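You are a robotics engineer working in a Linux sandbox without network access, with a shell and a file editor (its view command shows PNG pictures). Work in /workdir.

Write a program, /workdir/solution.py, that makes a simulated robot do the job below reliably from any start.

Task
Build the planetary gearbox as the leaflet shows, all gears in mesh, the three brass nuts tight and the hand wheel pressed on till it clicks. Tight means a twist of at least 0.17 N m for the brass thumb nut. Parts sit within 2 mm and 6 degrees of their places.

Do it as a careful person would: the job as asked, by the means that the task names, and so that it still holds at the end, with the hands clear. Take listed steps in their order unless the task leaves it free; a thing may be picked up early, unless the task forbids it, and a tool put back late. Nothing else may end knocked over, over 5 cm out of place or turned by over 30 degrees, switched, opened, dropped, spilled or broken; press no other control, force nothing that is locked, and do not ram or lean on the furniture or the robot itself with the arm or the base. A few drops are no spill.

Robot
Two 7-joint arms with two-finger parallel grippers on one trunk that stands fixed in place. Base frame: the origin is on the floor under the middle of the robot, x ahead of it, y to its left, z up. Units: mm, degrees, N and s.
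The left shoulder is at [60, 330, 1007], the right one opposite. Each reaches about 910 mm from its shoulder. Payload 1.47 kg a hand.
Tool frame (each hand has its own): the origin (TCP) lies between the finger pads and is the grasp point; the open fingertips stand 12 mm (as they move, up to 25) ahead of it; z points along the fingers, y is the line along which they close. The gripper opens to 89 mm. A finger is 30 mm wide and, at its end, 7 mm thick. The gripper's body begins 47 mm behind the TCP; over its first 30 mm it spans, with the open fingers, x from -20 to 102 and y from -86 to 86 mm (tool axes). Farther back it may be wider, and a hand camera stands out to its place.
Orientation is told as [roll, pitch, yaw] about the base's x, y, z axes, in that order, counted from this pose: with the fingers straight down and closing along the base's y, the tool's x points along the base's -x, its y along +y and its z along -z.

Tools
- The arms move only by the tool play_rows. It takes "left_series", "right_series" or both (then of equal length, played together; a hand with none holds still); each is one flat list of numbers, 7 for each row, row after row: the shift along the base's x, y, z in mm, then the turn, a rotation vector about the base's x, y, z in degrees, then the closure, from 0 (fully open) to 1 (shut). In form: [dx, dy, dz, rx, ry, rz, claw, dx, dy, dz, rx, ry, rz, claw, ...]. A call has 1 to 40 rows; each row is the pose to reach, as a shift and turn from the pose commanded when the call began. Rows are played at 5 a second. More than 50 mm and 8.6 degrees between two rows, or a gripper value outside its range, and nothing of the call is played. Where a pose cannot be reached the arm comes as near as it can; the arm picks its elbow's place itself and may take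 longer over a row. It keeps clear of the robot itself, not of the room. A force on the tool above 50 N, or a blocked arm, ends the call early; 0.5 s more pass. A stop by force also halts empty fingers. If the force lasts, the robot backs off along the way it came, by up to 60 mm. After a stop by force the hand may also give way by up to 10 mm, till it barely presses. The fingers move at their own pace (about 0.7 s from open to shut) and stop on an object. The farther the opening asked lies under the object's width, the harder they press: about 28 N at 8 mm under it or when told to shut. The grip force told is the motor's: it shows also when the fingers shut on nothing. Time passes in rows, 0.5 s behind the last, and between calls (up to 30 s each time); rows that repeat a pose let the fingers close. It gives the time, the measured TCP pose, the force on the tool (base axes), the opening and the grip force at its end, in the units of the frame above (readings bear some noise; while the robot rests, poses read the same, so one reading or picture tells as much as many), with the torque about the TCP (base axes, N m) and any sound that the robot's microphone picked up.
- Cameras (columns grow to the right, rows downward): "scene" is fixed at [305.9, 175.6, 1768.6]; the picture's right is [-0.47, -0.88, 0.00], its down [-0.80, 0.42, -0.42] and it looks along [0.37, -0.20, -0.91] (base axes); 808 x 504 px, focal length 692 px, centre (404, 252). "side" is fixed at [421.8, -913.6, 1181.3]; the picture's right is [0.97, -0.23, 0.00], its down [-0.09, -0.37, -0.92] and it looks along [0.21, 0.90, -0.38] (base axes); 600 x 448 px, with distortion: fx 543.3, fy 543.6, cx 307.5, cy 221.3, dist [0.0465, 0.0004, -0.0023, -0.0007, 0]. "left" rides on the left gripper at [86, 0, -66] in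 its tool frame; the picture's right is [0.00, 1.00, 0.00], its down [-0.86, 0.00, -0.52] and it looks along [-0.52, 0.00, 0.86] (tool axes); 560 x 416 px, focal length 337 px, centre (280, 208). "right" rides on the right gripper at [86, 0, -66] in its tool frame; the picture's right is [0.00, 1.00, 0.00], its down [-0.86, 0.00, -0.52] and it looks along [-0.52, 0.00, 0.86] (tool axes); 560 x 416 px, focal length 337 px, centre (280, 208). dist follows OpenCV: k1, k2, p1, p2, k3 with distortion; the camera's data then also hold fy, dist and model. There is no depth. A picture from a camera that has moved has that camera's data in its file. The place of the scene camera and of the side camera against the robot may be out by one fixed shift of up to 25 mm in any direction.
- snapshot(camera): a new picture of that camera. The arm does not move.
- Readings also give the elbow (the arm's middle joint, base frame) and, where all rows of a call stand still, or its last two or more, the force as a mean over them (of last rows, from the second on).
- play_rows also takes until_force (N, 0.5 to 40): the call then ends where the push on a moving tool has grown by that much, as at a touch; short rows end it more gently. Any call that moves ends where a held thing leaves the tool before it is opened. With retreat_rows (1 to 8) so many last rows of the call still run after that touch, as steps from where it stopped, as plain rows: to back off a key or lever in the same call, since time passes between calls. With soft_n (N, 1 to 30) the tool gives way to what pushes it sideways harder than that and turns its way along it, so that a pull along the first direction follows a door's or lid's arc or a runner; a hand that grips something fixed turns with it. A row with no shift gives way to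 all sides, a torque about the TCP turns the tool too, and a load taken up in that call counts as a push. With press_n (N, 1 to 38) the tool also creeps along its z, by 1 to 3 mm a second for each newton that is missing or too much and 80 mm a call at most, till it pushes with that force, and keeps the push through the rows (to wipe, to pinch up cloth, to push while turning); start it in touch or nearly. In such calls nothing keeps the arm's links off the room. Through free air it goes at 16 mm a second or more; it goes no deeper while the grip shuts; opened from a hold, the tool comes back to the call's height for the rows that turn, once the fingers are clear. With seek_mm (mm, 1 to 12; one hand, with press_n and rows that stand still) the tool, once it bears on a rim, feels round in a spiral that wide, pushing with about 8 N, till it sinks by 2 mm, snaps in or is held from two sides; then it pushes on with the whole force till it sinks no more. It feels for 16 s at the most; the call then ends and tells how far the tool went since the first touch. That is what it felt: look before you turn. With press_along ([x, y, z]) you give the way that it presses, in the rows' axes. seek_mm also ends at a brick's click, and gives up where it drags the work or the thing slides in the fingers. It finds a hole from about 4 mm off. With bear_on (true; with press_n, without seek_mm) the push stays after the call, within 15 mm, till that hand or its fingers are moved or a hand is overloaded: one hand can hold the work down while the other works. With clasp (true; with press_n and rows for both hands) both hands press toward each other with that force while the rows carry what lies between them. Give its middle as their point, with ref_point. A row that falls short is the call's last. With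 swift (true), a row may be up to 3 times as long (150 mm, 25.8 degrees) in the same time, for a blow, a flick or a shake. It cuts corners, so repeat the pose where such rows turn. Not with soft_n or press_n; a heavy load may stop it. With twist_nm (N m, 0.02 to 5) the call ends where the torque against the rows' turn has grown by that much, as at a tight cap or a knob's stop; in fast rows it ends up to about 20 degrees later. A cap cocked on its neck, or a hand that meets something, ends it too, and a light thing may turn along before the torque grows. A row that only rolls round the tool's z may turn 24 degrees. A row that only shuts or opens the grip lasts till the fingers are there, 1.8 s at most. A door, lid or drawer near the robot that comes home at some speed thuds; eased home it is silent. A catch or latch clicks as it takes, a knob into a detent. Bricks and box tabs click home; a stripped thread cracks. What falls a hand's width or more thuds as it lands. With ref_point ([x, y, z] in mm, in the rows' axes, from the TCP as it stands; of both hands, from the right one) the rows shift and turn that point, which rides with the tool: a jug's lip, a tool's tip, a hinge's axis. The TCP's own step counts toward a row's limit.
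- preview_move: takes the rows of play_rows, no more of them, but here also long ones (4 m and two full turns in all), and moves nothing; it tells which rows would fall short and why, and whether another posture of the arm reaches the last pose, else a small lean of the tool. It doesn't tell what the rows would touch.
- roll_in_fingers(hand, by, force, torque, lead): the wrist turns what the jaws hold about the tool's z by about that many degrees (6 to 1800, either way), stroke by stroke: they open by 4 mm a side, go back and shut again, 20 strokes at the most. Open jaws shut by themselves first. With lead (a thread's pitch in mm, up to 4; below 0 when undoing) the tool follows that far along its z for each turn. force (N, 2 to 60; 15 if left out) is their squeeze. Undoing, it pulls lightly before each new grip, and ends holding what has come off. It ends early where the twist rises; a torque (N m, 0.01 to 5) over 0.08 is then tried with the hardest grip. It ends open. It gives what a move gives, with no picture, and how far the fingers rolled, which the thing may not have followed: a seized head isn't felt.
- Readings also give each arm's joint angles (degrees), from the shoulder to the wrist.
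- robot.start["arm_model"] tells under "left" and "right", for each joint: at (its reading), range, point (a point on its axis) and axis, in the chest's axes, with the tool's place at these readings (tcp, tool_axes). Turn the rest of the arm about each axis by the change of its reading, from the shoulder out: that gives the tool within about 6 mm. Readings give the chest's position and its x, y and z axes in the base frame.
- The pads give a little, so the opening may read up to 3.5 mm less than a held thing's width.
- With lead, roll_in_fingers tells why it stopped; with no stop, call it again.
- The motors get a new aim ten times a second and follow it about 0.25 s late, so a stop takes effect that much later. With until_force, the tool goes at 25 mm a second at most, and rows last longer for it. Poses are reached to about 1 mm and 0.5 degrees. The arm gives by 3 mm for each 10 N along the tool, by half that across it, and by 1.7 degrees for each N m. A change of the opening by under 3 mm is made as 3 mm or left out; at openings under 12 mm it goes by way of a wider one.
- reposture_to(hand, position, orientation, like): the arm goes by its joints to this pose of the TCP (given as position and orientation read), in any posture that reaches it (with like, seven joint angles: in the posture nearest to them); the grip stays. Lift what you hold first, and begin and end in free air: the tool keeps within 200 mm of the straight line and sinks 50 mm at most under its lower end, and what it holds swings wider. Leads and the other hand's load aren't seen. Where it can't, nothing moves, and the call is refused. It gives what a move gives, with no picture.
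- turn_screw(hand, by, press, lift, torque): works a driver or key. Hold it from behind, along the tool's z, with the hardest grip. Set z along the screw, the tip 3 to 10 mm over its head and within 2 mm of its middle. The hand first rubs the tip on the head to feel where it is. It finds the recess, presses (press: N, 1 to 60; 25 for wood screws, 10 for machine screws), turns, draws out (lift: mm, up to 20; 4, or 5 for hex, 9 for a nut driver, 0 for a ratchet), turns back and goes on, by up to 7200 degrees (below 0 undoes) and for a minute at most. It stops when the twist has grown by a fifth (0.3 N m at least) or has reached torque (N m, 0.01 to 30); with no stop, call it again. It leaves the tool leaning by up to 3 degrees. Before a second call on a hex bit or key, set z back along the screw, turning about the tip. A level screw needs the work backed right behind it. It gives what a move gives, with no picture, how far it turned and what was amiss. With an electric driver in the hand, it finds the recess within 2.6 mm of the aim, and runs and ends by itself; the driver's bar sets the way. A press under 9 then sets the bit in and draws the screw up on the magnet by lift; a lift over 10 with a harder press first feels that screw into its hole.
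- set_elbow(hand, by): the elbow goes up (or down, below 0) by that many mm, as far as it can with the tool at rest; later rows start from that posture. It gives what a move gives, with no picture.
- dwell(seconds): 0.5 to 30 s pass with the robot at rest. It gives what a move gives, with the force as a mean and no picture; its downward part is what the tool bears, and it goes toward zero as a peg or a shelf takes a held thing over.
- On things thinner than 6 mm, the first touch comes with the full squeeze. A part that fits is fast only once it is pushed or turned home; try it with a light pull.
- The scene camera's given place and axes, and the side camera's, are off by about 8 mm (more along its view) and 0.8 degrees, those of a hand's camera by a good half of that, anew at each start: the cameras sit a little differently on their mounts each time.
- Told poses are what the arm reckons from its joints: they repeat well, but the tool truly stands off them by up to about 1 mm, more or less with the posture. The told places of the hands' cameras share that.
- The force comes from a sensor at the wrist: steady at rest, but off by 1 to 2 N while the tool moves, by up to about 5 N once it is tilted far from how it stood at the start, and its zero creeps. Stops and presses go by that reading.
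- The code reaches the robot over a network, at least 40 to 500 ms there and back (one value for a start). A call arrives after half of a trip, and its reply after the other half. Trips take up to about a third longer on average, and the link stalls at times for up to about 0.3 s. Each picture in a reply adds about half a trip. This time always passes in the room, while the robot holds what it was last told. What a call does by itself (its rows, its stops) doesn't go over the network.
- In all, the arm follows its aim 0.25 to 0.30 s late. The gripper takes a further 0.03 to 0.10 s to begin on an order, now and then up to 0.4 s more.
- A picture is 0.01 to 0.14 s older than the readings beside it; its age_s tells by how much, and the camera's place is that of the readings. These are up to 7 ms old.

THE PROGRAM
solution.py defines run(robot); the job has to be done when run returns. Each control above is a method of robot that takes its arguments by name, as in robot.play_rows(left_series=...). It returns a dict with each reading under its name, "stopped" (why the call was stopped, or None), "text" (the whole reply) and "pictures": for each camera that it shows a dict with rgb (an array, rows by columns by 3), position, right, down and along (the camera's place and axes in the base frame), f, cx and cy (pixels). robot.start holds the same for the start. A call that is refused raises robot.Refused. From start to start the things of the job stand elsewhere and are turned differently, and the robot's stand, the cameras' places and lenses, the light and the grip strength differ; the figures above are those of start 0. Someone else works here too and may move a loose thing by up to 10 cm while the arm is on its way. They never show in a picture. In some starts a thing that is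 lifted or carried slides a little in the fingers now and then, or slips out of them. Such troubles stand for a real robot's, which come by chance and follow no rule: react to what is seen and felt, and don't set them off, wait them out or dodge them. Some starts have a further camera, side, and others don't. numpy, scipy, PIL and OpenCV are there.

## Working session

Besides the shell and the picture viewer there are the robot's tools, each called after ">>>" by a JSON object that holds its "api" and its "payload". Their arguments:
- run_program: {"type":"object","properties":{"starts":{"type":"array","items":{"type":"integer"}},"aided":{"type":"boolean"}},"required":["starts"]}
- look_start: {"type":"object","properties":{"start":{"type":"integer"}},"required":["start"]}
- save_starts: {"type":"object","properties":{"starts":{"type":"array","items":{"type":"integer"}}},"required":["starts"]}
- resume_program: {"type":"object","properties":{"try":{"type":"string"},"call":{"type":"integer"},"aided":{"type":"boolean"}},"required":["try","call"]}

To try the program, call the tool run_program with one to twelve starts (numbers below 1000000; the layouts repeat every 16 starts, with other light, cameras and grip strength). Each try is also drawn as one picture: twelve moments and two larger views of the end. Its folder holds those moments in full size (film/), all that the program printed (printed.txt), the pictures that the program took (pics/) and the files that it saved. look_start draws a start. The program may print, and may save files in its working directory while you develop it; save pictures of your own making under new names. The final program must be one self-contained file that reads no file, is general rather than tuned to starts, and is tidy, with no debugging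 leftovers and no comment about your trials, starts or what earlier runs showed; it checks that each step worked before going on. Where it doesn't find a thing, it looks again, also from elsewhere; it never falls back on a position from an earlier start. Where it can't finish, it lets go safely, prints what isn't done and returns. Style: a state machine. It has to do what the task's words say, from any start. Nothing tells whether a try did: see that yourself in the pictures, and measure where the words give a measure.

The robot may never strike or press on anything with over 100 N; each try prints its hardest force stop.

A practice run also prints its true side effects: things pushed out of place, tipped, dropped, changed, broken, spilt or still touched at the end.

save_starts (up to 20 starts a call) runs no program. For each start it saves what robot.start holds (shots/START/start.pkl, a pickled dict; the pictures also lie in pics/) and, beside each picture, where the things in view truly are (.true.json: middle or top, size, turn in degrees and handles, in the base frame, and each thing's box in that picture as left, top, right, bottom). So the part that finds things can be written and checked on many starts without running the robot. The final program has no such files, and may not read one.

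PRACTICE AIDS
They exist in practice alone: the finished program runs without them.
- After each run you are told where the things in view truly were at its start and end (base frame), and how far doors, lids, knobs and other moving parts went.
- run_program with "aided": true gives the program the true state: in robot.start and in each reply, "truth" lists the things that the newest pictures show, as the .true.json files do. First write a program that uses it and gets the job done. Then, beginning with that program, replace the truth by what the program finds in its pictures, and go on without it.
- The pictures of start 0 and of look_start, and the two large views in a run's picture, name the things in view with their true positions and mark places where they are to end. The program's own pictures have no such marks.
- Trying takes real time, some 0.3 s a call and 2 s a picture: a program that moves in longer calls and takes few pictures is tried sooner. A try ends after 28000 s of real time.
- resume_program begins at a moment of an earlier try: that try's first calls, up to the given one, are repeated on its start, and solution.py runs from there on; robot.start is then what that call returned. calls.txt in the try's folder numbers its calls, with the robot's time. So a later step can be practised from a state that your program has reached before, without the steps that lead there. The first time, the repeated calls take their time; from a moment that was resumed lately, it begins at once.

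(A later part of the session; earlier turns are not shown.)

>>> {"api": "run_program", "payload": {"starts": [16,17,18,19,20,21,22,23], "aided": true}}

```text
start 16: the program ran to its end; ended at 74 s after 42 calls; force stops 0; side effects: none; picture: runs/008_start16/film.png
truly, at the start (base frame, mm): gearbox base middle [715.0, -70.0, 796.0], turned -90.0 degrees; large bearing middle [638.0, -250.0, 758.0], turned -6.0 degrees; output carrier middle [812.0, -235.0, 771.0], turned -98.0 degrees; middle carrier middle [775.0, -430.0, 754.0], turned -84.0 degrees; planet gear middle [553.0, 82.0, 759.0], turned -173.0 degrees; planet gear middle [663.0, 179.0, 759.0], turned 100.0 degrees; planet gear middle [530.0, 135.0, 745.0], turned 161.0 degrees; planet gear middle [623.0, 272.0, 745.0], turned -153.0 degrees; planet gear middle [581.0, 228.0, 759.0], turned 10.0 degrees; planet gear middle [604.0, 80.0, 759.0], turned -5.0 degrees; ring gear middle [762.0, 293.0, 756.0], turned -24.0 degrees; ring gear middle [750.0, 129.0, 763.0], turned -1.0 degrees; input sun gear middle [602.0, -23.0, 778.0], turned 128.0 degrees; gearbox cover middle [785.0, -328.0, 761.0], turned -90.0 degrees; small bearing middle [748.0, -192.0, 757.0], turned -41.0 degrees; shaft spacer middle [658.0, -204.0, 759.0], turned -68.0 degrees
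truly, at the end (base frame, mm): gearbox base middle [715.0, -70.0, 796.0], turned -90.0 degrees; large bearing middle [638.0, -250.0, 758.0], turned -6.0 degrees; output carrier middle [812.0, -235.0, 771.0], turned -98.0 degrees; middle carrier middle [775.0, -430.0, 754.0], turned -84.0 degrees; planet gear middle [553.0, 82.0, 759.0], turned -173.0 degrees; planet gear middle [663.0, 179.0, 759.0], turned 100.0 degrees; planet gear middle [530.0, 135.0, 745.0], turned 161.0 degrees; planet gear middle [623.0, 272.0, 745.0], turned -153.0 degrees; planet gear middle [581.0, 228.0, 759.0], turned 10.0 degrees; planet gear middle [604.0, 80.0, 759.0], turned -5.0 degrees; ring gear middle [762.0, 293.0, 756.0], turned -24.0 degrees; ring gear middle [750.0, 129.0, 763.0], turned -1.0 degrees; input sun gear middle [602.0, -23.0, 778.0], turned 128.0 degrees; gearbox cover middle [785.0, -328.0, 761.0], turned -90.0 degrees; small bearing middle [748.0, -192.0, 757.0], turned -41.0 degrees; shaft spacer middle [658.0, -204.0, 759.0], turned -68.0 degrees
67.1, -144.9]
s          t13.6 p[665.4, -179.8, 990.0] o[0.1, 30.9, -179.9] F[-0.3, -0.1, 0.0] M[0.02, -0.04, 0.0] g0.0/22.4   [74.4, 22.2, -63.8, 111.3, 22.1, 29.6, 1.2]
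s          t16.2 p[665.4, -379.3, 990.0] o[0.1, 30.9, -179.8] F[0.0, -0.2, -0.1] M[0.03, -0.03, 0.01] g0.0/22.3   [51.5, 14.0, -59.1, 115.5, 29.7, 28.8, -26.3]
c20        t18.7 p[700.3, -75.3, 908.8] o[0.3, 20.1, -158.2] F[-0.1, -0.7, 0.6] M[0.07, 0.0, 0.03] g0.0/22.6   [52.9, 39.3, -40.6, 87.7, 34.8, 44.0, -20.0]
c2         t22.5 p[716.3, -95.8, 906.5] o[-1.9, -0.3, 101.6] F[-0.4, 0.5, 0.4] M[-0.06, -0.03, -0.01] g0.0/22.2   [40.3, 59.8, -49.6, 49.2, 41.9, 82.7, 83.3]
c6         t25.8 p[728.6, -68.5, 908.7] o[-1.2, 6.0, -168.3] F[0.1, -0.6, -0.1] M[0.08, 0.02, 0.01] g0.0/22.3   [37.6, 57.7, -38.2, 48.1, 33.3, 76.2, -2.2]
c4         t28.8 p[707.0, -47.1, 907.0] o[3.7, 1.4, -88.2] F[-0.2, -0.4, -0.3] M[0.07, -0.04, 0.0] g0.0/21.9   [36.6, 54.4, -28.3, 50.5, 23.6, 75.6, -77.0]
c0         t32.4 p[691.5, -62.4, 906.5] o[0.2, 0.0, -18.1] F[0.0, -0.1, -0.1] M[0.02, -0.01, 0.0] g0.0/22.1   [32.0, 51.1, -18.4, 52.9, 14.7, 77.7, -144.9]
s          t39.3 p[464.7, 221.9, 991.1] o[0.0, -0.2, 13.0] F[0.1, -0.2, 0.3] M[0.02, 0.01, -0.01] g0.0/22.9   [35.1, -11.3, -18.7, 124.4, -4.1, 66.2, -148.7]
s          t41.3 p[464.3, 1.2, 989.5] o[0.0, -0.1, 0.2] F[-0.1, 0.1, -0.4] M[-0.02, 0.0, 0.0] g0.0/22.6   [44.8, 9.0, -6.1, 102.4, 0.9, 68.6, -141.4]
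s          t48.3 p[665.1, 40.1, 990.0] o[0.0, 31.1, 179.9] F[1.4, -1.5, -0.7] M[0.15, 0.13, 0.07] g0.0/22.2   [56.5, 23.5, -32.3, 97.7, -4.1, 34.5, 32.2]
s          t50.9 p[665.6, 239.2, 990.2] o[0.0, 31.1, 179.9] F[1.4, -1.5, -0.6] M[0.15, 0.13, 0.08] g0.0/22.3   [41.6, 9.6, -33.3, 115.8, 0.3, 25.4, 9.8]
c20        t53.9 p[701.7, -60.4, 909.2] o[0.2, 19.9, 148.8] F[0.3, -1.3, -0.3] M[0.16, 0.03, 0.01] g0.0/22.7   [39.3, 47.3, -13.2, 65.0, 12.7, 49.0, -6.0]
c12        t57.6 p[704.1, -33.3, 904.2] o[11.8, -2.1, -111.7] F[0.1, -0.8, -0.1] M[0.1, 0.02, 0.0] g0.0/23.0   [43.4, 55.2, -29.6, 52.6, 27.3, 65.6, 87.3]
c16        t61.7 p[710.8, -61.5, 908.9] o[2.9, 15.5, 159.1] F[0.4, -0.8, -0.2] M[0.08, 0.05, -0.02] g0.0/22.8   [39.0, 55.3, -17.2, 49.8, 16.3, 60.9, 3.6]
c14        t64.8 p[685.4, -79.5, 904.8] o[-13.2, 4.9, 78.2] F[0.3, -0.9, -0.5] M[0.12, 0.02, -0.01] g0.0/22.9   [34.9, 51.9, -3.1, 54.3, 2.5, 59.7, -69.0]
c8         t67.6 p[675.7, -65.0, 903.1] o[-5.4, -6.2, 8.9] F[0.0, -0.4, 0.1] M[0.05, 0.01, 0.0] g0.0/22.5   [28.6, 55.3, 9.3, 46.9, -8.2, 70.1, -135.8]

start 17: the program ran to its end; ended at 84 s after 42 calls; force stops 0; side effects: none; picture: runs/008_start17/film.png
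truly, at the start (base frame, mm): gearbox base middle [715.0, -120.0, 796.0], turned -90.0 degrees; large bearing middle [816.0, -182.0, 758.0], turned 16.0 degrees; output carrier middle [788.0, -255.0, 773.0], turned -65.0 degrees; middle carrier middle [660.0, -301.0, 768.0], turned 139.0 degrees; planet gear middle [527.0, 116.0, 745.0], turned 17.0 degrees; planet gear middle [769.0, 230.0, 745.0], turned -59.0 degrees; planet gear middle [701.0, 163.0, 759.0], turned -61.0 degrees; planet gear middle [617.0, 229.0, 745.0], turned -75.0 degrees; planet gear middle [626.0, 167.0, 759.0], turned -30.0 degrees; planet gear middle [604.0, 30.0, 759.0], turned -5.0 degrees; ring gear middle [783.0, 142.0, 763.0], turned -90.0 degrees; ring gear middle [796.0, 31.0, 763.0], turned 87.0 degrees; input sun gear middle [529.0, -252.0, 764.0], turned 67.0 degrees; gearbox cover middle [801.0, -468.0, 757.0], turned 30.0 degrees; small bearing middle [560.0, -76.0, 757.0], turned 135.0 degrees; shaft spacer middle [527.0, 39.0, 745.0], turned 153.0 degrees
truly, at the end (base frame, mm): gearbox base middle [715.0, -120.0, 796.0], turned -90.0 degrees; large bearing middle [816.0, -182.0, 758.0], turned 16.0 degrees; output carrier middle [788.0, -255.0, 773.0], turned -65.0 degrees; middle carrier middle [660.0, -301.0, 768.0], turned 139.0 degrees; planet gear middle [527.0, 116.0, 745.0], turned 17.0 degrees; planet gear middle [769.0, 230.0, 745.0], turned -59.0 degrees; planet gear middle [701.0, 163.0, 759.0], turned -61.0 degrees; planet gear middle [617.0, 229.0, 745.0], turned -75.0 degrees; planet gear middle [626.0, 167.0, 759.0], turned -30.0 degrees; planet gear middle [604.0, 30.0, 759.0], turned -5.0 degrees; ring gear middle [783.0, 142.0, 763.0], turned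 -90.0 degrees; ring gear middle [796.0, 31.0, 763.0], turned 87.0 degrees; input sun gear middle [529.0, -252.0, 764.0], turned 67.0 degrees; gearbox cover middle [801.0, -468.0, 757.0], turned 30.0 degrees; small bearing middle [560.0, -76.0, 757.0], turned 135.0 degrees; shaft spacer middle [527.0, 39.0, 745.0], turned 153.0 degrees
, -19.7, 69.4, -135.9]
s          t13.3 p[665.2, -230.0, 990.3] o[-0.1, 30.9, 179.9] F[0.5, 0.3, -0.1] M[-0.03, 0.05, -0.01] g0.0/22.9   [69.3, 17.2, -62.1, 114.6, 19.6, 27.5, -2.5]
s          t16.5 p[665.4, -428.4, 990.0] o[0.0, 30.9, -179.9] F[0.4, 0.0, -0.4] M[0.0, 0.02, 0.0] g0.0/22.7   [41.8, 14.6, -54.9, 113.5, 33.6, 30.8, -34.0]
c20        t20.4 p[700.0, -126.6, 909.1] o[0.0, 20.1, -162.4] F[0.3, -0.3, -0.5] M[0.04, 0.03, 0.01] g0.0/23.2   [51.0, 36.0, -41.4, 93.0, 34.3, 42.1, -20.6]
c0         t25.0 p[718.7, -147.3, 907.7] o[0.1, 0.1, 97.7] F[0.5, 0.0, -0.2] M[0.01, 0.09, 0.0] g0.0/22.2   [37.5, 58.5, -50.3, 51.6, 41.2, 84.3, 82.5]
c4         t28.8 p[733.5, -119.9, 908.6] o[-0.8, 3.9, -172.1] F[0.4, 0.0, -0.3] M[0.01, 0.09, 0.0] g0.0/22.8   [34.2, 56.4, -38.2, 50.1, 32.3, 77.7, -2.5]
c2         t33.2 p[713.2, -95.7, 906.5] o[2.0, 0.7, -92.2] F[0.5, -0.1, -0.6] M[0.02, 0.08, 0.0] g0.0/22.4   [34.1, 53.1, -29.9, 53.0, 24.3, 76.9, -77.6]
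c0         t36.4 p[691.8, -110.6, 906.7] o[0.0, 0.0, -22.2] F[0.3, -0.1, -0.9] M[0.02, 0.08, 0.0] g0.0/23.2   [30.2, 45.8, -19.2, 62.3, 14.2, 74.0, -145.2]
s          t44.5 p[465.4, 171.1, 990.4] o[0.1, 0.1, 6.5] F[0.0, -0.2, 0.0] M[0.03, 0.0, 0.0] g0.0/22.7   [39.2, -7.6, -16.9, 120.9, -2.4, 66.5, -150.1]
s          t46.9 p[464.9, -49.5, 990.2] o[0.2, 0.1, 0.3] F[0.0, -0.3, 0.3] M[0.04, -0.02, 0.0] g0.0/22.8   [47.6, 15.9, -5.1, 93.0, 1.4, 71.4, -137.5]
s          t54.6 p[664.5, -9.0, 990.0] o[0.1, 31.1, -179.7] F[-0.1, -0.2, 0.1] M[0.02, 0.01, 0.02] g0.0/22.8   [64.2, 30.9, -39.1, 90.0, 3.5, 38.4, 31.8]
s          t57.8 p[665.6, 188.9, 990.4] o[0.1, 31.1, -179.7] F[-0.1, -0.1, 0.0] M[0.0, 0.0, 0.0] g0.0/23.1   [56.1, 13.7, -43.8, 112.9, 3.1, 26.9, 13.6]
c20        t61.4 p[702.5, -110.2, 909.1] o[-0.1, 19.8, 145.6] F[0.1, -0.1, -0.2] M[0.0, 0.02, -0.01] g0.0/22.6   [42.4, 57.3, -17.6, 48.0, 17.2, 56.7, -6.2]
c16        t66.2 p[698.8, -78.4, 900.9] o[15.7, -2.7, -114.9] F[0.1, 0.3, 0.0] M[-0.05, 0.03, -0.03] g0.0/22.2   [46.7, 56.9, -30.3, 51.8, 29.4, 61.1, 86.7]
c20        t70.0 p[703.4, -107.9, 909.1] o[3.5, 19.9, 155.9] F[0.2, 0.1, 0.5] M[-0.02, 0.03, -0.01] g0.0/22.5   [42.8, 56.6, -18.5, 49.6, 18.4, 55.6, 2.6]
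c18        t74.0 p[677.8, -124.3, 903.6] o[-17.1, 6.1, 74.6] F[0.1, 0.1, 0.1] M[-0.01, 0.02, -0.01] g0.0/22.5   [38.8, 53.9, -4.7, 52.7, 3.8, 55.4, -69.5]
c12        t77.3 p[669.1, -109.3, 900.3] o[-8.1, -9.2, 6.2] F[0.0, 0.1, 0.0] M[0.0, 0.01, -0.01] g0.0/22.7   [33.7, 56.6, 4.8, 46.2, -4.5, 65.1, -137.0]

start 18: the program ran to its end; ended at 78 s after 42 calls; force stops 0; side effects: none; picture: runs/008_start18/film.png
truly, at the start (base frame, mm): gearbox base middle [715.0, 30.0, 796.0], turned -90.0 degrees; large bearing middle [542.0, 176.0, 753.0], turned -52.0 degrees; output carrier middle [811.0, -193.0, 771.0], turned 100.0 degrees; middle carrier middle [625.0, -209.0, 768.0], turned -10.0 degrees; planet gear middle [610.0, 46.0, 759.0], turned 48.0 degrees; planet gear middle [785.0, 377.0, 745.0], turned 174.0 degrees; planet gear middle [655.0, 214.0, 759.0], turned -116.0 degrees; planet gear middle [583.0, 397.0, 745.0], turned -142.0 degrees; planet gear middle [528.0, 242.0, 745.0], turned 172.0 degrees; planet gear middle [604.0, 180.0, 759.0], turned -5.0 degrees; ring gear middle [783.0, 292.0, 763.0], turned -90.0 degrees; ring gear middle [783.0, 167.0, 763.0], turned -90.0 degrees; input sun gear middle [747.0, -172.0, 778.0], turned 95.0 degrees; gearbox cover middle [756.0, -313.0, 757.0], turned -177.0 degrees; small bearing middle [524.0, -78.0, 743.0], turned 177.0 degrees; shaft spacer middle [680.0, -93.0, 759.0], turned 109.0 degrees
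truly, at the end (base frame, mm): gearbox base middle [715.0, 30.0, 796.0], turned -90.0 degrees; large bearing middle [542.0, 176.0, 753.0], turned -52.0 degrees; output carrier middle [811.0, -193.0, 771.0], turned 100.0 degrees; middle carrier middle [625.0, -209.0, 768.0], turned -10.0 degrees; planet gear middle [610.0, 46.0, 759.0], turned 48.0 degrees; planet gear middle [785.0, 377.0, 745.0], turned 174.0 degrees; planet gear middle [655.0, 214.0, 759.0], turned -116.0 degrees; planet gear middle [583.0, 397.0, 745.0], turned -142.0 degrees; planet gear middle [528.0, 242.0, 745.0], turned 172.0 degrees; planet gear middle [604.0, 180.0, 759.0], turned -5.0 degrees; ring gear middle [783.0, 292.0, 763.0], turned -90.0 degrees; ring gear middle [783.0, 167.0, 763.0], turned -90.0 degrees; input sun gear middle [747.0, -172.0, 778.0], turned 95.0 degrees; gearbox cover middle [756.0, -313.0, 757.0], turned -177.0 degrees; small bearing middle [524.0, -78.0, 743.0], turned 177.0 degrees; shaft spacer middle [680.0, -93.0, 759.0], turned 109.0 degrees
67.8, -144.4]
s          t12.7 p[664.9, -79.8, 990.1] o[0.1, 31.0, -179.9] F[-0.1, 0.6, 0.2] M[-0.08, 0.0, -0.05] g0.0/22.7   [44.5, 18.2, -21.6, 102.6, -11.7, 32.8, 33.7]
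s          t14.9 p[664.6, -278.8, 990.3] o[0.0, 31.1, -179.8] F[-0.2, 1.0, 0.0] M[-0.11, -0.04, -0.08] g0.0/22.5   [27.2, 7.6, -22.5, 117.2, 0.3, 24.8, 5.2]
c20        t18.3 p[701.0, 21.7, 909.1] o[0.1, 19.9, -151.4] F[0.2, 0.4, 0.0] M[-0.05, 0.03, -0.02] g0.0/22.5   [33.9, 41.6, -7.4, 74.0, 6.6, 44.9, -3.3]
c8         t23.1 p[708.5, -1.5, 905.5] o[-7.8, -1.3, 108.9] F[0.2, 0.4, 0.0] M[-0.07, 0.03, -0.01] g0.0/22.8   [36.9, 55.2, -22.6, 48.8, 20.0, 71.0, 90.6]
c12        t26.5 p[716.9, 26.6, 908.9] o[-2.1, 11.8, -161.2] F[-0.2, 0.5, -0.6] M[-0.06, -0.05, -0.02] g0.0/22.9   [31.9, 55.4, -7.8, 47.0, 7.2, 66.0, 6.9]
c10        t29.8 p[692.4, 45.8, 906.3] o[9.6, 3.3, -80.7] F[-0.1, 0.0, 0.3] M[0.0, -0.01, -0.01] g0.0/22.8   [29.8, 53.3, 2.3, 50.1, -2.6, 66.5, -67.2]
c6         t32.8 p[678.9, 28.5, 903.3] o[3.9, -4.5, -11.2] F[-0.1, 0.5, 0.2] M[-0.07, -0.02, -0.01] g0.0/22.5   [23.2, 52.6, 14.4, 51.7, -12.2, 70.9, -134.1]
s          t41.0 p[464.8, 320.4, 990.4] o[0.1, 0.1, 26.6] F[0.1, 0.5, -0.1] M[-0.05, 0.0, 0.0] g0.0/22.4   [56.6, -20.9, -49.1, 126.3, -16.8, 68.8, -137.7]
s          t43.8 p[464.9, 100.9, 990.1] o[-0.1, -0.2, 0.0] F[0.3, 0.1, 0.4] M[-0.01, 0.04, -0.01] g0.0/22.3   [70.6, -2.4, -40.4, 115.2, -1.7, 66.4, -149.2]
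s          t51.1 p[664.9, 139.2, 990.2] o[0.1, 30.9, 179.9] F[0.0, 0.2, 0.5] M[-0.02, 0.04, -0.02] g0.0/23.0   [71.6, 21.9, -57.0, 108.8, 15.3, 29.9, 9.8]
s          t53.8 p[664.5, 338.7, 989.7] o[-0.1, 30.9, 180.0] F[0.1, 0.1, 0.6] M[-0.02, 0.05, -0.01] g0.0/22.1   [53.4, 11.9, -56.0, 117.0, 21.5, 26.5, -16.1]
c20        t57.3 p[700.6, 37.2, 909.3] o[-0.1, 19.9, 155.6] F[0.0, 0.2, 0.4] M[-0.01, 0.01, -0.01] g0.0/23.2   [50.5, 40.7, -35.2, 82.7, 31.0, 45.1, -17.0]
c4         t62.1 p[713.5, 58.3, 906.4] o[4.2, -0.6, -104.6] F[0.0, 0.0, 0.5] M[-0.01, 0.0, -0.01] g0.0/22.2   [41.6, 58.7, -44.6, 49.3, 38.1, 78.9, 84.4]
c8         t65.5 p[724.8, 30.8, 909.2] o[1.5, 7.9, 165.6] F[-0.1, -0.1, 0.1] M[0.01, -0.01, 0.0] g0.0/22.8   [37.9, 57.9, -33.0, 46.3, 29.3, 73.7, -0.4]
c6         t68.7 p[701.4, 9.5, 907.1] o[-5.6, 2.2, 85.3] F[0.3, 0.1, 0.3] M[-0.02, 0.04, 0.0] g0.0/22.1   [37.3, 54.5, -23.6, 49.5, 20.1, 73.1, -75.5]
c2         t71.7 p[686.3, 24.8, 907.0] o[-1.3, -1.8, 15.3] F[0.0, -0.2, -0.3] M[0.02, -0.02, 0.01] g0.0/22.5   [32.6, 51.4, -13.5, 52.0, 10.8, 75.4, -143.0]

start 19: the program ran to its end; ended at 70 s after 42 calls; force stops 0; side effects: none; picture: runs/008_start19/film.png
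truly, at the start (base frame, mm): gearbox base middle [715.0, -120.0, 796.0], turned -90.0 degrees; large bearing middle [680.0, -256.0, 758.0], turned -137.0 degrees; output carrier middle [806.0, -285.0, 771.0], turned -134.0 degrees; middle carrier middle [722.0, -487.0, 754.0], turned 69.0 degrees; planet gear middle [755.0, 227.0, 745.0], turned 114.0 degrees; planet gear middle [702.0, 102.0, 759.0], turned -59.0 degrees; planet gear middle [811.0, -187.0, 759.0], turned 142.0 degrees; planet gear middle [615.0, 230.0, 745.0], turned 68.0 degrees; planet gear middle [549.0, 243.0, 745.0], turned -55.0 degrees; planet gear middle [604.0, 30.0, 759.0], turned -5.0 degrees; ring gear middle [783.0, 142.0, 763.0], turned -90.0 degrees; ring gear middle [783.0, 17.0, 763.0], turned -90.0 degrees; input sun gear middle [617.0, -273.0, 778.0], turned -147.0 degrees; gearbox cover middle [785.0, -378.0, 761.0], turned -90.0 degrees; small bearing middle [532.0, -267.0, 743.0], turned 144.0 degrees; shaft spacer middle [531.0, -308.0, 745.0], turned 31.0 degrees
truly, at the end (base frame, mm): gearbox base middle [715.0, -120.0, 796.0], turned -90.0 degrees; large bearing middle [680.0, -256.0, 758.0], turned -137.0 degrees; output carrier middle [806.0, -285.0, 771.0], turned -134.0 degrees; middle carrier middle [722.0, -487.0, 754.0], turned 69.0 degrees; planet gear middle [755.0, 227.0, 745.0], turned 114.0 degrees; planet gear middle [702.0, 102.0, 759.0], turned -59.0 degrees; planet gear middle [811.0, -187.0, 759.0], turned 142.0 degrees; planet gear middle [615.0, 230.0, 745.0], turned 68.0 degrees; planet gear middle [549.0, 243.0, 745.0], turned -55.0 degrees; planet gear middle [604.0, 30.0, 759.0], turned -5.0 degrees; ring gear middle [783.0, 142.0, 763.0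], turned -90.0 degrees; ring gear middle [783.0, 17.0, 763.0], turned -90.0 degrees; input sun gear middle [617.0, -273.0, 778.0], turned -147.0 degrees; gearbox cover middle [785.0, -378.0, 761.0], turned -90.0 degrees; small bearing middle [532.0, -267.0, 743.0], turned 144.0 degrees; shaft spacer middle [531.0, -308.0, 745.0], turned 31.0 degrees
8.2, 68.9, -137.1]
s          t12.3 p[665.4, -230.1, 990.4] o[0.0, 31.1, 179.8] F[0.8, 0.5, 0.1] M[-0.07, 0.12, -0.04] g0.0/19.0   [69.0, 17.0, -61.7, 114.7, 18.7, 27.2, -1.8]
s          t14.2 p[665.5, -428.4, 990.6] o[0.0, 31.1, -179.9] F[0.9, 0.5, 0.4] M[-0.06, 0.14, -0.04] g0.0/18.9   [41.2, 14.3, -54.2, 113.6, 33.3, 30.5, -33.9]
c20        t16.7 p[700.3, -125.1, 908.7] o[0.0, 19.8, -162.3] F[0.3, 0.0, 0.4] M[-0.03, 0.06, -0.01] g0.0/18.9   [50.7, 36.2, -41.0, 92.5, 33.9, 42.4, -20.3]
c0         t20.7 p[718.5, -144.8, 907.3] o[-0.1, 0.1, 98.0] F[0.1, 0.0, 0.0] M[-0.02, 0.02, -0.01] g0.0/18.8   [38.0, 58.3, -50.3, 52.1, 41.2, 83.7, 82.3]
c4         t24.0 p[733.2, -119.3, 909.1] o[-0.6, 4.0, -172.3] F[0.2, 0.1, 0.4] M[-0.02, 0.04, -0.01] g0.0/18.8   [34.6, 56.2, -38.4, 50.7, 32.3, 77.3, -2.4]
c2         t27.0 p[711.7, -96.0, 907.5] o[1.8, 0.5, -91.9] F[0.2, -0.3, 0.3] M[0.02, 0.04, 0.01] g0.0/18.6   [32.7, 52.5, -26.8, 52.8, 21.5, 76.9, -76.8]
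c0         t29.7 p[691.2, -110.3, 906.8] o[-0.1, -0.2, -22.3] F[0.1, -0.1, 0.1] M[0.02, 0.03, 0.0] g0.0/19.2   [30.3, 45.5, -19.0, 62.8, 13.8, 73.7, -144.9]
s          t37.0 p[464.6, 169.7, 989.6] o[0.0, -0.2, 6.6] F[-0.1, -0.1, 0.3] M[0.01, -0.01, 0.0] g0.0/22.7   [38.3, -7.8, -15.9, 121.4, -2.5, 66.0, -149.8]
s          t39.6 p[465.7, -47.7, 990.1] o[0.1, 0.1, 0.2] F[0.2, 0.0, 0.3] M[0.0, 0.02, 0.0] g0.0/22.8   [46.6, 15.8, -4.3, 93.2, 1.2, 71.3, -137.7]
s          t45.9 p[665.6, -9.5, 989.7] o[0.1, 31.2, 180.0] F[0.4, -0.6, 0.6] M[0.07, 0.09, 0.04] g0.0/23.0   [63.2, 30.6, -37.9, 90.0, 2.5, 38.1, 32.1]
s          t47.8 p[665.0, 191.1, 990.5] o[0.2, 31.1, 180.0] F[0.4, -0.7, 0.0] M[0.07, 0.05, 0.06] g0.0/23.0   [55.4, 13.2, -43.2, 113.3, 3.0, 26.7, 13.0]
c20        t50.9 p[701.8, -110.5, 909.9] o[0.1, 19.9, 145.8] F[0.2, -0.3, 0.6] M[0.06, 0.05, 0.01] g0.0/22.2   [41.5, 56.8, -15.5, 48.4, 15.3, 56.3, -5.5]
c16        t55.1 p[699.5, -77.6, 900.8] o[15.7, -2.9, -114.6] F[0.2, -0.2, 0.0] M[0.03, 0.01, 0.0] g0.0/23.3   [46.9, 57.4, -31.5, 51.3, 30.7, 61.6, 86.6]
c20        t58.5 p[704.2, -106.7, 908.6] o[3.9, 19.7, 156.4] F[0.2, -0.3, 0.4] M[0.05, 0.04, 0.01] g0.0/22.9   [41.6, 56.6, -16.3, 49.2, 16.5, 55.7, 3.6]
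c18        t61.7 p[678.4, -123.7, 904.1] o[-17.0, 6.1, 74.6] F[0.2, -0.4, 0.2] M[0.06, 0.03, 0.01] g0.0/23.1   [39.1, 54.0, -5.4, 52.4, 4.4, 55.7, -69.8]
c12        t64.6 p[669.3, -108.4, 900.6] o[-7.8, -9.2, 6.3] F[-0.1, -0.5, 0.3] M[0.06, -0.01, 0.01] g0.0/23.0   [32.8, 57.0, 7.1, 45.4, -6.9, 65.9, -136.1]

start 20: the program ran to its end; ended at 83 s after 42 calls; force stops 0; side effects: none; picture: runs/008_start20/film.png
truly, at the start (base frame, mm): gearbox base middle [715.0, -170.0, 796.0], turned -90.0 degrees; large bearing middle [600.0, -85.0, 758.0], turned -90.0 degrees; output carrier middle [557.0, -480.0, 771.0], turned 158.0 degrees; middle carrier middle [686.0, -278.0, 768.0], turned -85.0 degrees; planet gear middle [668.0, 110.0, 759.0], turned -90.0 degrees; planet gear middle [574.0, 33.0, 759.0], turned 36.0 degrees; planet gear middle [578.0, -128.0, 759.0], turned -178.0 degrees; planet gear middle [569.0, 94.0, 759.0], turned -23.0 degrees; planet gear middle [586.0, 177.0, 745.0], turned -166.0 degrees; planet gear middle [604.0, -20.0, 759.0], turned -5.0 degrees; ring gear middle [767.0, 129.0, 763.0], turned 144.0 degrees; ring gear middle [795.0, -26.0, 763.0], turned -2.0 degrees; input sun gear middle [624.0, -298.0, 778.0], turned -46.0 degrees; gearbox cover middle [794.0, -470.0, 761.0], turned 1.0 degrees; small bearing middle [636.0, -377.0, 757.0], turned -149.0 degrees; shaft spacer middle [843.0, -225.0, 759.0], turned -176.0 degrees
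truly, at the end (base frame, mm): gearbox base middle [715.0, -170.0, 796.0], turned -90.0 degrees; large bearing middle [600.0, -85.0, 758.0], turned -90.0 degrees; output carrier middle [557.0, -480.0, 771.0], turned 158.0 degrees; middle carrier middle [686.0, -278.0, 768.0], turned -85.0 degrees; planet gear middle [668.0, 110.0, 759.0], turned -90.0 degrees; planet gear middle [574.0, 33.0, 759.0], turned 36.0 degrees; planet gear middle [578.0, -128.0, 759.0], turned -178.0 degrees; planet gear middle [569.0, 94.0, 759.0], turned -23.0 degrees; planet gear middle [586.0, 177.0, 745.0], turned -166.0 degrees; planet gear middle [604.0, -20.0, 759.0], turned -5.0 degrees; ring gear middle [767.0, 129.0, 763.0], turned 144.0 degrees; ring gear middle [795.0, -26.0, 763.0], turned -2.0 degrees; input sun gear middle [624.0, -298.0, 778.0], turned -46.0 degrees; gearbox cover middle [794.0, -470.0, 761.0], turned 1.0 degrees; small bearing middle [636.0, -377.0, 757.0], turned -149.0 degrees; shaft spacer middle [843.0, -225.0, 759.0], turned -176.0 degrees
        t21.3 p[665.0, -280.8, 989.7] o[0.2, 30.7, -179.8] F[-0.3, 0.3, -0.2] M[-0.08, -0.05, -0.05] g0.0/22.9   [-12.5, 7.6, 18.0, 116.7, -11.1, 25.8, 13.2]
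s          t23.1 p[665.0, -480.2, 990.6] o[-0.2, 31.1, -179.9] F[-0.2, 0.7, 0.3] M[-0.14, -0.01, -0.08] g0.0/22.8   [-33.9, 11.0, 19.5, 112.2, 10.0, 27.7, -23.6]
c20        t26.3 p[698.8, -174.2, 908.5] o[0.1, 19.8, -166.2] F[0.0, 0.2, -0.2] M[-0.05, 0.0, -0.03] g0.0/23.1   [-2.6, 27.6, 18.9, 98.1, -14.1, 36.4, 8.9]
c0         t31.0 p[717.1, -195.5, 906.9] o[-0.1, 0.1, 93.8] F[-0.2, 0.4, 0.0] M[-0.06, -0.03, 0.0] g0.0/22.6   [12.0, 44.9, -0.8, 61.7, 0.5, 73.3, 97.5]
c2         t34.2 p[736.9, -169.9, 907.0] o[-0.5, 1.8, -176.4] F[-0.3, 0.1, 0.2] M[-0.02, -0.05, 0.0] g0.0/22.5   [5.3, 51.8, 16.4, 51.7, -13.0, 76.0, 14.8]
c0         t37.3 p[717.9, -145.3, 906.2] o[0.3, 0.0, -96.4] F[-0.1, 0.7, 0.2] M[-0.1, -0.02, 0.0] g0.0/22.4   [1.8, 51.6, 27.9, 54.6, -22.2, 78.0, -58.8]
c0         t39.9 p[691.8, -158.5, 906.6] o[0.1, -0.2, -26.4] F[0.3, 0.5, 0.3] M[-0.07, 0.06, 0.0] g0.0/22.9   [-10.0, 47.4, 42.2, 68.3, -31.0, 75.0, -123.3]
s          t47.7 p[465.0, 120.8, 990.7] o[0.3, 0.1, 0.6] F[0.1, 0.2, -0.4] M[-0.03, 0.01, 0.01] g0.0/23.0   [35.8, -3.2, -8.1, 116.6, -0.8, 66.9, -151.4]
s          t49.8 p[465.0, -99.8, 989.9] o[0.0, 0.1, -0.1] F[0.1, 0.0, -0.6] M[0.0, 0.02, 0.01] g0.0/22.3   [45.0, 23.3, 2.2, 82.5, -0.8, 74.2, -132.9]
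s          t56.9 p[664.6, -60.3, 990.4] o[0.0, 31.1, 179.9] F[-0.2, -0.1, -0.1] M[0.01, -0.06, 0.03] g0.0/22.8   [62.6, 36.5, -35.4, 79.9, 2.7, 43.2, 35.8]
s          t59.5 p[664.5, 138.7, 989.8] o[0.0, 31.1, 179.9] F[-0.4, 0.0, -0.3] M[-0.01, -0.1, 0.02] g0.0/23.0   [55.4, 15.9, -38.6, 109.3, -1.1, 28.7, 21.2]
c24        t62.9 p[695.2, -155.0, 907.0] o[0.1, 23.9, 142.7] F[-0.4, -0.4, -0.3] M[0.06, -0.09, 0.04] g0.0/22.7   [42.5, 59.8, -12.2, 44.9, 12.8, 52.2, -4.6]
c20        t67.2 p[694.8, -122.3, 897.8] o[19.9, -3.3, -118.0] F[0.0, -0.2, 0.0] M[0.05, -0.01, 0.02] g0.0/22.9   [48.0, 59.3, -28.3, 49.1, 29.2, 56.5, 87.2]
c24        t70.6 p[697.9, -151.7, 905.7] o[4.5, 23.6, 153.6] F[0.1, 0.1, -0.6] M[-0.02, -0.03, 0.0] g0.0/22.8   [42.8, 59.9, -13.6, 45.2, 14.5, 52.0, 4.5]
c22        t73.7 p[672.3, -167.0, 901.0] o[-20.7, 7.5, 71.2] F[-0.3, -0.3, -0.2] M[0.04, -0.06, 0.04] g0.0/23.2   [39.4, 57.3, -0.4, 48.7, -0.3, 52.0, -68.0]
c18        t76.7 p[661.2, -149.7, 894.7] o[-12.0, -13.7, 4.2] F[-0.1, 0.0, -0.3] M[0.0, -0.04, 0.01] g0.0/22.5   [34.2, 55.3, 9.0, 52.1, -9.3, 55.1, -134.9]

start 21: the program ran to its end; ended at 74 s after 42 calls; force stops 0; side effects: none; picture: runs/008_start21/film.png
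truly, at the start (base frame, mm): gearbox base middle [715.0, -20.0, 796.0], turned -90.0 degrees; large bearing middle [545.0, 138.0, 754.0], turned -144.0 degrees; output carrier middle [804.0, -182.0, 771.0], turned 121.0 degrees; middle carrier middle [695.0, -155.0, 768.0], turned -100.0 degrees; planet gear middle [776.0, 342.0, 745.0], turned -130.0 degrees; planet gear middle [700.0, 150.0, 759.0], turned -80.0 degrees; planet gear middle [599.0, -109.0, 759.0], turned -143.0 degrees; planet gear middle [553.0, 328.0, 745.0], turned -159.0 degrees; planet gear middle [633.0, 220.0, 759.0], turned 168.0 degrees; planet gear middle [604.0, 130.0, 759.0], turned -5.0 degrees; ring gear middle [783.0, 242.0, 763.0], turned -90.0 degrees; ring gear middle [783.0, 117.0, 763.0], turned -90.0 degrees; input sun gear middle [648.0, -394.0, 764.0], turned 106.0 degrees; gearbox cover middle [766.0, -340.0, 762.0], turned 67.0 degrees; small bearing middle [581.0, -294.0, 757.0], turned 123.0 degrees; shaft spacer middle [644.0, 170.0, 759.0], turned -62.0 degrees
truly, at the end (base frame, mm): gearbox base middle [715.0, -20.0, 796.0], turned -90.0 degrees; large bearing middle [545.0, 138.0, 754.0], turned -144.0 degrees; output carrier middle [804.0, -182.0, 771.0], turned 121.0 degrees; middle carrier middle [695.0, -155.0, 768.0], turned -100.0 degrees; planet gear middle [776.0, 342.0, 745.0], turned -130.0 degrees; planet gear middle [700.0, 150.0, 759.0], turned -80.0 degrees; planet gear middle [599.0, -109.0, 759.0], turned -143.0 degrees; planet gear middle [553.0, 328.0, 745.0], turned -159.0 degrees; planet gear middle [633.0, 220.0, 759.0], turned 168.0 degrees; planet gear middle [604.0, 130.0, 759.0], turned -5.0 degrees; ring gear middle [783.0, 242.0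, 763.0], turned -90.0 degrees; ring gear middle [783.0, 117.0, 763.0], turned -90.0 degrees; input sun gear middle [648.0, -394.0, 764.0], turned 106.0 degrees; gearbox cover middle [766.0, -340.0, 762.0], turned 67.0 degrees; small bearing middle [581.0, -294.0, 757.0], turned 123.0 degrees; shaft spacer middle [644.0, 170.0, 759.0], turned -62.0 degrees
   t12.2 p[665.5, -130.5, 989.9] o[0.2, 30.8, -179.8] F[-0.2, 0.1, 0.5] M[0.0, -0.02, -0.02] g0.0/22.6   [57.4, 17.1, -40.2, 108.0, 0.2, 29.7, 21.1]
s          t15.0 p[665.3, -328.7, 989.9] o[0.0, 31.0, -179.8] F[-0.4, 0.4, 0.5] M[-0.04, -0.03, -0.05] g0.0/22.4   [38.1, 8.7, -38.9, 117.4, 11.8, 25.2, -8.5]
c20        t18.3 p[700.9, -28.0, 908.9] o[-0.1, 20.0, -154.7] F[0.1, 0.4, -0.1] M[-0.04, 0.0, -0.03] g0.0/23.0   [42.7, 38.5, -23.6, 82.1, 20.9, 43.0, -11.8]
c4         t23.0 p[714.8, -48.4, 906.6] o[-4.2, -0.7, 105.5] F[0.1, 0.0, -0.2] M[0.0, 0.01, -0.01] g0.0/23.4   [37.7, 58.1, -35.3, 45.9, 30.6, 78.4, 87.3]
c10        t26.3 p[720.8, -22.1, 909.9] o[-1.5, 9.9, -164.6] F[0.1, -0.1, -0.1] M[0.03, 0.01, 0.0] g0.0/23.2   [37.0, 53.1, -24.5, 53.2, 21.2, 67.2, 1.1]
c6         t29.4 p[701.5, 0.3, 907.3] o[5.6, 1.9, -84.5] F[-0.1, 0.2, -0.1] M[-0.03, -0.02, -0.01] g0.0/22.7   [33.0, 55.4, -13.3, 45.8, 11.2, 73.8, -72.0]
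c2         t32.3 p[686.4, -14.9, 906.1] o[1.2, -1.6, -14.5] F[0.1, 0.1, 0.2] M[-0.01, 0.02, 0.01] g0.0/23.3   [27.2, 53.1, -1.0, 48.2, 0.6, 76.8, -139.0]
s          t39.7 p[464.5, 270.7, 990.4] o[0.1, 0.0, 19.6] F[-0.2, 0.1, -0.3] M[-0.02, -0.04, -0.01] g0.0/22.1   [62.6, -19.6, -48.7, 125.7, -15.8, 68.4, -138.7]
s          t41.5 p[465.0, 50.7, 990.2] o[0.3, -0.1, 0.2] F[0.0, 0.4, 0.2] M[-0.04, -0.01, -0.01] g0.0/23.0   [73.8, 4.6, -40.4, 108.9, 2.9, 67.8, -147.3]
s          t48.6 p[664.6, 90.0, 989.4] o[-0.2, 30.9, 179.8] F[0.1, 0.2, 0.0] M[-0.03, -0.03, -0.04] g0.0/23.1   [79.9, 32.4, -65.1, 102.9, 28.2, 35.1, 6.8]
s          t50.7 p[664.7, 290.4, 990.1] o[-0.1, 30.9, 179.9] F[0.1, 0.3, -0.1] M[-0.02, -0.03, -0.04] g0.0/23.0   [69.0, 17.9, -68.2, 116.0, 28.7, 28.3, -15.5]
c20        t54.0 p[701.1, -11.8, 909.1] o[0.2, 19.8, 151.8] F[-0.3, 0.2, -0.3] M[-0.03, -0.08, -0.04] g0.0/22.4   [54.2, 47.5, -40.2, 73.9, 37.4, 50.4, -19.0]
c8         t58.5 p[708.9, 12.4, 905.1] o[7.7, -1.5, -108.1] F[-0.3, 0.1, 0.1] M[-0.02, -0.05, -0.02] g0.0/23.3   [47.2, 60.7, -50.5, 50.0, 45.1, 76.2, 82.3]
c12        t61.8 p[717.3, -16.3, 908.9] o[1.9, 11.7, 162.0] F[0.0, 0.1, 0.0] M[0.0, 0.0, -0.02] g0.0/22.1   [44.4, 58.8, -38.9, 48.4, 35.4, 69.6, -2.8]
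c10        t65.0 p[692.7, -36.1, 905.8] o[-9.4, 3.2, 81.7] F[-0.3, 0.8, -0.6] M[-0.11, -0.06, -0.03] g0.0/22.8   [43.8, 54.7, -28.7, 52.1, 24.7, 68.0, -77.4]
c6         t68.0 p[679.2, -19.3, 904.7] o[-3.9, -4.5, 12.2] F[-0.1, 0.0, 0.1] M[0.01, -0.03, -0.02] g0.0/23.0   [38.6, 51.3, -18.1, 54.4, 15.1, 70.2, -144.7]

start 22: the program ran to its end; ended at 57 s after 42 calls; force stops 0; side effects: none; picture: runs/008_start22/film.png
truly, at the start (base frame, mm): gearbox base middle [715.0, -170.0, 796.0], turned -90.0 degrees; large bearing middle [574.0, -328.0, 758.0], turned 147.0 degrees; output carrier middle [818.0, -287.0, 771.0], turned -16.0 degrees; middle carrier middle [664.0, -308.0, 768.0], turned 85.0 degrees; planet gear middle [615.0, -111.0, 759.0], turned -34.0 degrees; planet gear middle [669.0, -13.0, 759.0], turned 158.0 degrees; planet gear middle [804.0, 176.0, 745.0], turned -110.0 degrees; planet gear middle [615.0, 196.0, 745.0], turned 29.0 degrees; planet gear middle [617.0, 161.0, 752.0], turned 173.0 degrees; planet gear middle [604.0, -20.0, 759.0], turned -5.0 degrees; ring gear middle [783.0, 92.0, 763.0], turned -90.0 degrees; ring gear middle [783.0, -33.0, 763.0], turned -90.0 degrees; input sun gear middle [528.0, -243.0, 764.0], turned 94.0 degrees; gearbox cover middle [785.0, -428.0, 761.0], turned -90.0 degrees; small bearing middle [542.0, -410.0, 751.0], turned 85.0 degrees; shaft spacer middle [629.0, -370.0, 759.0], turned -68.0 degrees
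truly, at the end (base frame, mm): gearbox base middle [715.0, -170.0, 796.0], turned -90.0 degrees; large bearing middle [574.0, -328.0, 758.0], turned 147.0 degrees; output carrier middle [818.0, -287.0, 771.0], turned -16.0 degrees; middle carrier middle [664.0, -308.0, 768.0], turned 85.0 degrees; planet gear middle [615.0, -111.0, 759.0], turned -34.0 degrees; planet gear middle [669.0, -13.0, 759.0], turned 158.0 degrees; planet gear middle [804.0, 176.0, 745.0], turned -110.0 degrees; planet gear middle [615.0, 196.0, 745.0], turned 29.0 degrees; planet gear middle [617.0, 161.0, 752.0], turned 173.0 degrees; planet gear middle [604.0, -20.0, 759.0], turned -5.0 degrees; ring gear middle [783.0, 92.0, 763.0], turned -90.0 degrees; ring gear middle [783.0, -33.0, 763.0], turned -90.0 degrees; input sun gear middle [528.0, -243.0, 764.0], turned 94.0 degrees; gearbox cover middle [785.0, -428.0, 761.0], turned -90.0 degrees; small bearing middle [542.0, -410.0, 751.0], turned 85.0 degrees; shaft spacer middle [629.0, -370.0, 759.0], turned -68.0 degrees
4   [134.2, -111.4, -27.6, 114.7, -88.0, 154.5, -175.4]
SHORT [ 736.6 -169.3  907.5] [ 464.4 -376.7 1006.7] [  -0.3    2.  -176.3] [ 0.   0.1 52.6] [134.2, -111.3, -27.6, 114.7, -88.0, 154.5, -175.4]
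c2         t12.4 p[464.4, -376.7, 1006.7] o[0.0, 0.1, 52.6] F[-0.1, -0.2, 0.0] M[0.02, 0.0, -0.01] g0.0/22.9   [134.2, -111.3, -27.6, 114.7, -88.0, 154.5, -175.4]
SHORT [ 717.8 -144.5  906.7] [ 464.4 -376.7 1006.7] [  0.    0.  -96.3] [ 0.   0.1 52.6] [134.2, -111.4, -27.6, 114.7, -88.0, 154.5, -175.4]
c0         t13.6 p[464.4, -376.7, 1006.7] o[0.0, 0.1, 52.6] F[0.0, -0.1, 0.0] M[-0.01, 0.01, 0.0] g0.0/22.4   [134.2, -111.4, -27.6, 114.7, -88.0, 154.5, -175.4]
SHORT [ 692.  -158.6  906.7] [ 464.4 -376.7 1006.7] [  0.    0.  -26.3] [ 0.   0.1 52.6] [134.2, -111.4, -27.6, 114.7, -88.0, 154.5, -175.4]
c0         t14.8 p[464.4, -376.7, 1006.7] o[0.0, 0.1, 52.6] F[0.1, -0.1, 0.0] M[0.0, 0.02, -0.01] g0.0/22.3   [134.2, -111.4, -27.6, 114.7, -88.0, 154.5, -175.4]
SHORT [ 340. -430. 1050.] [ 363.7 -436.2 1084.7] [  0.   0. -60.] [ 0.1  0.2 62.1] [121.4, -100.2, -21.0, 113.0, -60.8, 156.4, -175.4]
s          t20.9 p[465.1, 121.8, 990.0] o[0.0, 0.0, 0.7] F[0.0, -0.1, -0.1] M[0.02, 0.0, 0.0] g0.0/22.1   [27.1, -3.5, 0.1, 117.1, 0.0, 66.5, -152.0]
s          t23.1 p[464.3, -98.6, 989.2] o[0.2, 0.1, 0.3] F[0.0, -0.1, -0.2] M[0.0, 0.01, 0.0] g0.0/22.2   [38.9, 23.5, 10.0, 82.6, -4.2, 74.5, -130.4]
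s          t30.3 p[664.9, -60.3, 989.4] o[0.2, 31.1, -179.8] F[-1.2, 0.3, 0.5] M[-0.04, -0.11, -0.02] g0.0/22.4   [56.8, 34.6, -27.1, 79.8, -4.7, 43.3, 40.2]
s          t33.1 p[664.5, 138.7, 989.3] o[0.2, 31.1, -179.8] F[-1.2, 0.3, 0.6] M[-0.05, -0.11, -0.03] g0.0/22.0   [47.1, 14.5, -29.6, 109.2, -6.4, 28.9, 25.1]
c24        t36.5 p[695.9, -155.5, 907.9] o[-0.1, 24.0, 142.9] F[0.0, -0.4, 0.3] M[0.06, 0.01, 0.02] g0.0/22.3   [40.4, 59.7, -7.0, 44.4, 7.0, 52.2, -2.1]
c20        t41.0 p[695.6, -122.7, 898.2] o[19.9, -3.2, -117.9] F[0.0, -0.5, 0.3] M[0.07, 0.01, 0.02] g0.0/22.1   [44.8, 58.3, -20.8, 48.9, 21.5, 55.5, 90.0]
c24        t44.4 p[698.5, -150.9, 906.2] o[4.3, 23.4, 153.5] F[-0.3, -0.3, 0.1] M[0.03, -0.03, 0.03] g0.0/22.0   [39.6, 59.6, -6.2, 44.7, 6.5, 52.1, 7.3]
c22        t47.8 p[672.0, -166.8, 902.0] o[-20.9, 7.5, 71.4] F[-0.1, -0.5, 0.2] M[0.07, -0.01, 0.03] g0.0/21.9   [37.6, 57.0, 3.5, 49.2, -4.4, 51.8, -66.2]
c18        t50.9 p[661.1, -149.7, 895.5] o[-11.7, -13.8, 3.9] F[0.0, -0.3, 0.2] M[0.05, 0.0, 0.01] g0.0/22.1   [31.2, 56.0, 15.6, 51.4, -15.9, 56.1, -132.6]

start 23: the program ran to its end; ended at 94 s after 42 calls; force stops 0; side effects: none; picture: runs/008_start23/film.png
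truly, at the start (base frame, mm): gearbox base middle [715.0, -70.0, 796.0], turned -90.0 degrees; large bearing middle [556.0, 96.0, 758.0], turned -87.0 degrees; output carrier middle [601.0, -117.0, 771.0], turned -6.0 degrees; middle carrier middle [695.0, -205.0, 768.0], turned -100.0 degrees; planet gear middle [663.0, 186.0, 759.0], turned -159.0 degrees; planet gear middle [608.0, 20.0, 759.0], turned 165.0 degrees; planet gear middle [816.0, -72.0, 759.0], turned -68.0 degrees; planet gear middle [637.0, 267.0, 745.0], turned -36.0 degrees; planet gear middle [584.0, 219.0, 759.0], turned 132.0 degrees; planet gear middle [604.0, 80.0, 759.0], turned -5.0 degrees; ring gear middle [777.0, 271.0, 759.0], turned -151.0 degrees; ring gear middle [783.0, 67.0, 763.0], turned -90.0 degrees; input sun gear middle [614.0, -422.0, 764.0], turned -66.0 degrees; gearbox cover middle [806.0, -395.0, 760.0], turned 77.0 degrees; small bearing middle [543.0, -50.0, 751.0], turned 81.0 degrees; shaft spacer middle [760.0, -270.0, 759.0], turned 76.0 degrees
truly, at the end (base frame, mm): gearbox base middle [715.0, -70.0, 796.0], turned -90.0 degrees; large bearing middle [556.0, 96.0, 758.0], turned -87.0 degrees; output carrier middle [601.0, -117.0, 771.0], turned -6.0 degrees; middle carrier middle [695.0, -205.0, 768.0], turned -100.0 degrees; planet gear middle [663.0, 186.0, 759.0], turned -159.0 degrees; planet gear middle [608.0, 20.0, 759.0], turned 165.0 degrees; planet gear middle [816.0, -72.0, 759.0], turned -68.0 degrees; planet gear middle [637.0, 267.0, 745.0], turned -36.0 degrees; planet gear middle [584.0, 219.0, 759.0], turned 132.0 degrees; planet gear middle [604.0, 80.0, 759.0], turned -5.0 degrees; ring gear middle [777.0, 271.0, 759.0], turned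 -151.0 degrees; ring gear middle [783.0, 67.0, 763.0], turned -90.0 degrees; input sun gear middle [614.0, -422.0, 764.0], turned -66.0 degrees; gearbox cover middle [806.0, -395.0, 760.0], turned 77.0 degrees; small bearing middle [543.0, -50.0, 751.0], turned 81.0 degrees; shaft spacer middle [760.0, -270.0, 759.0], turned 76.0 degrees
8.7, -13.4, -121.7, 116.6, -18.3, 26.1, 7.2]
c20        t23.3 p[700.8, -77.6, 909.3] o[0.1, 20.1, -158.1] F[0.1, -0.2, 0.2] M[0.03, 0.03, 0.03] g0.0/22.4   [165.1, -42.9, -131.0, 87.0, -43.1, 47.2, 23.8]
c2         t29.0 p[716.4, -96.6, 906.4] o[-2.0, -0.1, 101.6] F[0.1, 0.0, 0.1] M[0.0, 0.01, 0.0] g0.0/22.8   [175.7, -64.3, -117.3, 48.5, -54.0, 86.9, 115.8]
SHORT [728.6 -69.4 908.7] [727.8 -71.4 908.6] [  -1.     5.9 -168.4] [  -1.6    5.8 -172.2] [175.4, -75.9, -90.9, 45.9, -81.1, 93.5, 34.0]
c6         t33.3 p[727.8, -71.4, 908.6] o[-1.6, 5.8, -172.2] F[0.1, -0.1, 0.0] M[0.02, 0.02, 0.01] g0.0/22.8   [175.4, -75.9, -90.9, 45.9, -81.1, 93.5, 34.0]
SHORT [706.6 -47.4 907.1] [716.7 -60.6 907.5] [  3.8   1.4 -88.3] [   2.5    4.5 -126.7] [175.4, -74.3, -93.9, 47.9, -77.4, 92.8, -9.7]
c4         t36.5 p[716.7, -60.6, 907.5] o[2.5, 4.5, -126.7] F[-0.1, 0.1, 0.1] M[-0.01, -0.01, 0.0] g0.0/22.7   [175.4, -74.3, -93.9, 47.9, -77.4, 92.8, -9.7]
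c0         t41.3 p[690.4, -62.3, 907.0] o[0.0, 0.0, -18.2] F[0.0, -0.2, 0.1] M[0.03, 0.0, 0.0] g0.0/22.9   [175.4, -74.6, -91.6, 48.8, -77.3, 99.0, -116.7]
s          t50.1 p[465.8, 218.6, 989.5] o[0.2, 0.1, 12.9] F[-0.3, -0.1, 0.2] M[0.0, -0.03, 0.0] g0.0/23.1   [33.1, -10.4, -16.6, 123.9, -3.3, 66.3, -148.9]
s          t53.8 p[465.2, 0.9, 990.2] o[-0.1, -0.2, 0.1] F[-0.1, -0.1, 0.4] M[0.02, -0.01, 0.0] g0.0/22.9   [42.8, 9.0, -4.0, 102.2, 0.6, 68.6, -141.3]
s          t62.0 p[664.9, 41.1, 990.0] o[0.0, 31.1, 179.9] F[0.0, -0.4, -0.1] M[0.06, -0.01, 0.03] g0.0/22.7   [54.3, 22.9, -29.8, 97.9, -6.0, 34.5, 33.2]
s          t65.0 p[664.4, 239.7, 989.5] o[0.2, 31.1, 179.8] F[-0.1, -0.7, 0.2] M[0.08, 0.0, 0.05] g0.0/22.5   [38.9, 9.2, -30.6, 116.1, -0.3, 25.2, 9.9]
c20        t69.0 p[701.2, -61.2, 908.7] o[-0.2, 20.0, 148.4] F[-0.1, -0.2, 0.0] M[0.03, -0.01, 0.01] g0.0/22.1   [38.7, 47.0, -11.8, 65.4, 11.0, 48.5, -5.3]
c12        t74.5 p[703.3, -34.2, 902.8] o[11.8, -2.2, -111.8] F[0.0, -0.5, 0.5] M[0.07, 0.01, 0.0] g0.0/23.3   [43.1, 55.0, -28.6, 52.9, 26.5, 65.2, 87.5]
c16        t78.7 p[710.6, -62.1, 909.0] o[2.9, 15.5, 158.9] F[-0.1, -0.6, 0.2] M[0.08, -0.02, 0.02] g0.0/23.1   [37.2, 54.9, -13.2, 49.8, 12.7, 60.5, 4.7]
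c14        t82.7 p[685.1, -80.2, 904.4] o[-13.3, 4.7, 78.0] F[-0.1, -0.5, -0.3] M[0.08, -0.02, 0.02] g0.0/22.5   [34.8, 52.1, -2.7, 54.0, 1.8, 59.8, -68.7]
c8         t86.4 p[676.0, -65.3, 903.8] o[-5.4, -6.3, 8.8] F[-0.1, -0.1, 0.8] M[0.02, 0.01, 0.0] g0.0/22.4   [28.5, 55.3, 9.6, 46.8, -8.6, 70.1, -135.7]
```

```bash
cd /workdir; ls runs; grep -c 'SHORT' runs/0*_start{16,17,18,19,20,21,22,23}/printed.txt
```

```text
002_start0
003_start0
004_start0
005_start0
006_start0
007_start0
008_start16
008_start17
008_start18
008_start19
008_start20
008_start21
008_start22
008_start23
runs/008_start16/printed.txt:0
runs/008_start17/printed.txt:0
runs/008_start18/printed.txt:0
runs/008_start19/printed.txt:0
runs/008_start20/printed.txt:0
runs/008_start21/printed.txt:0
runs/008_start22/printed.txt:10
runs/008_start23/printed.txt:2
```

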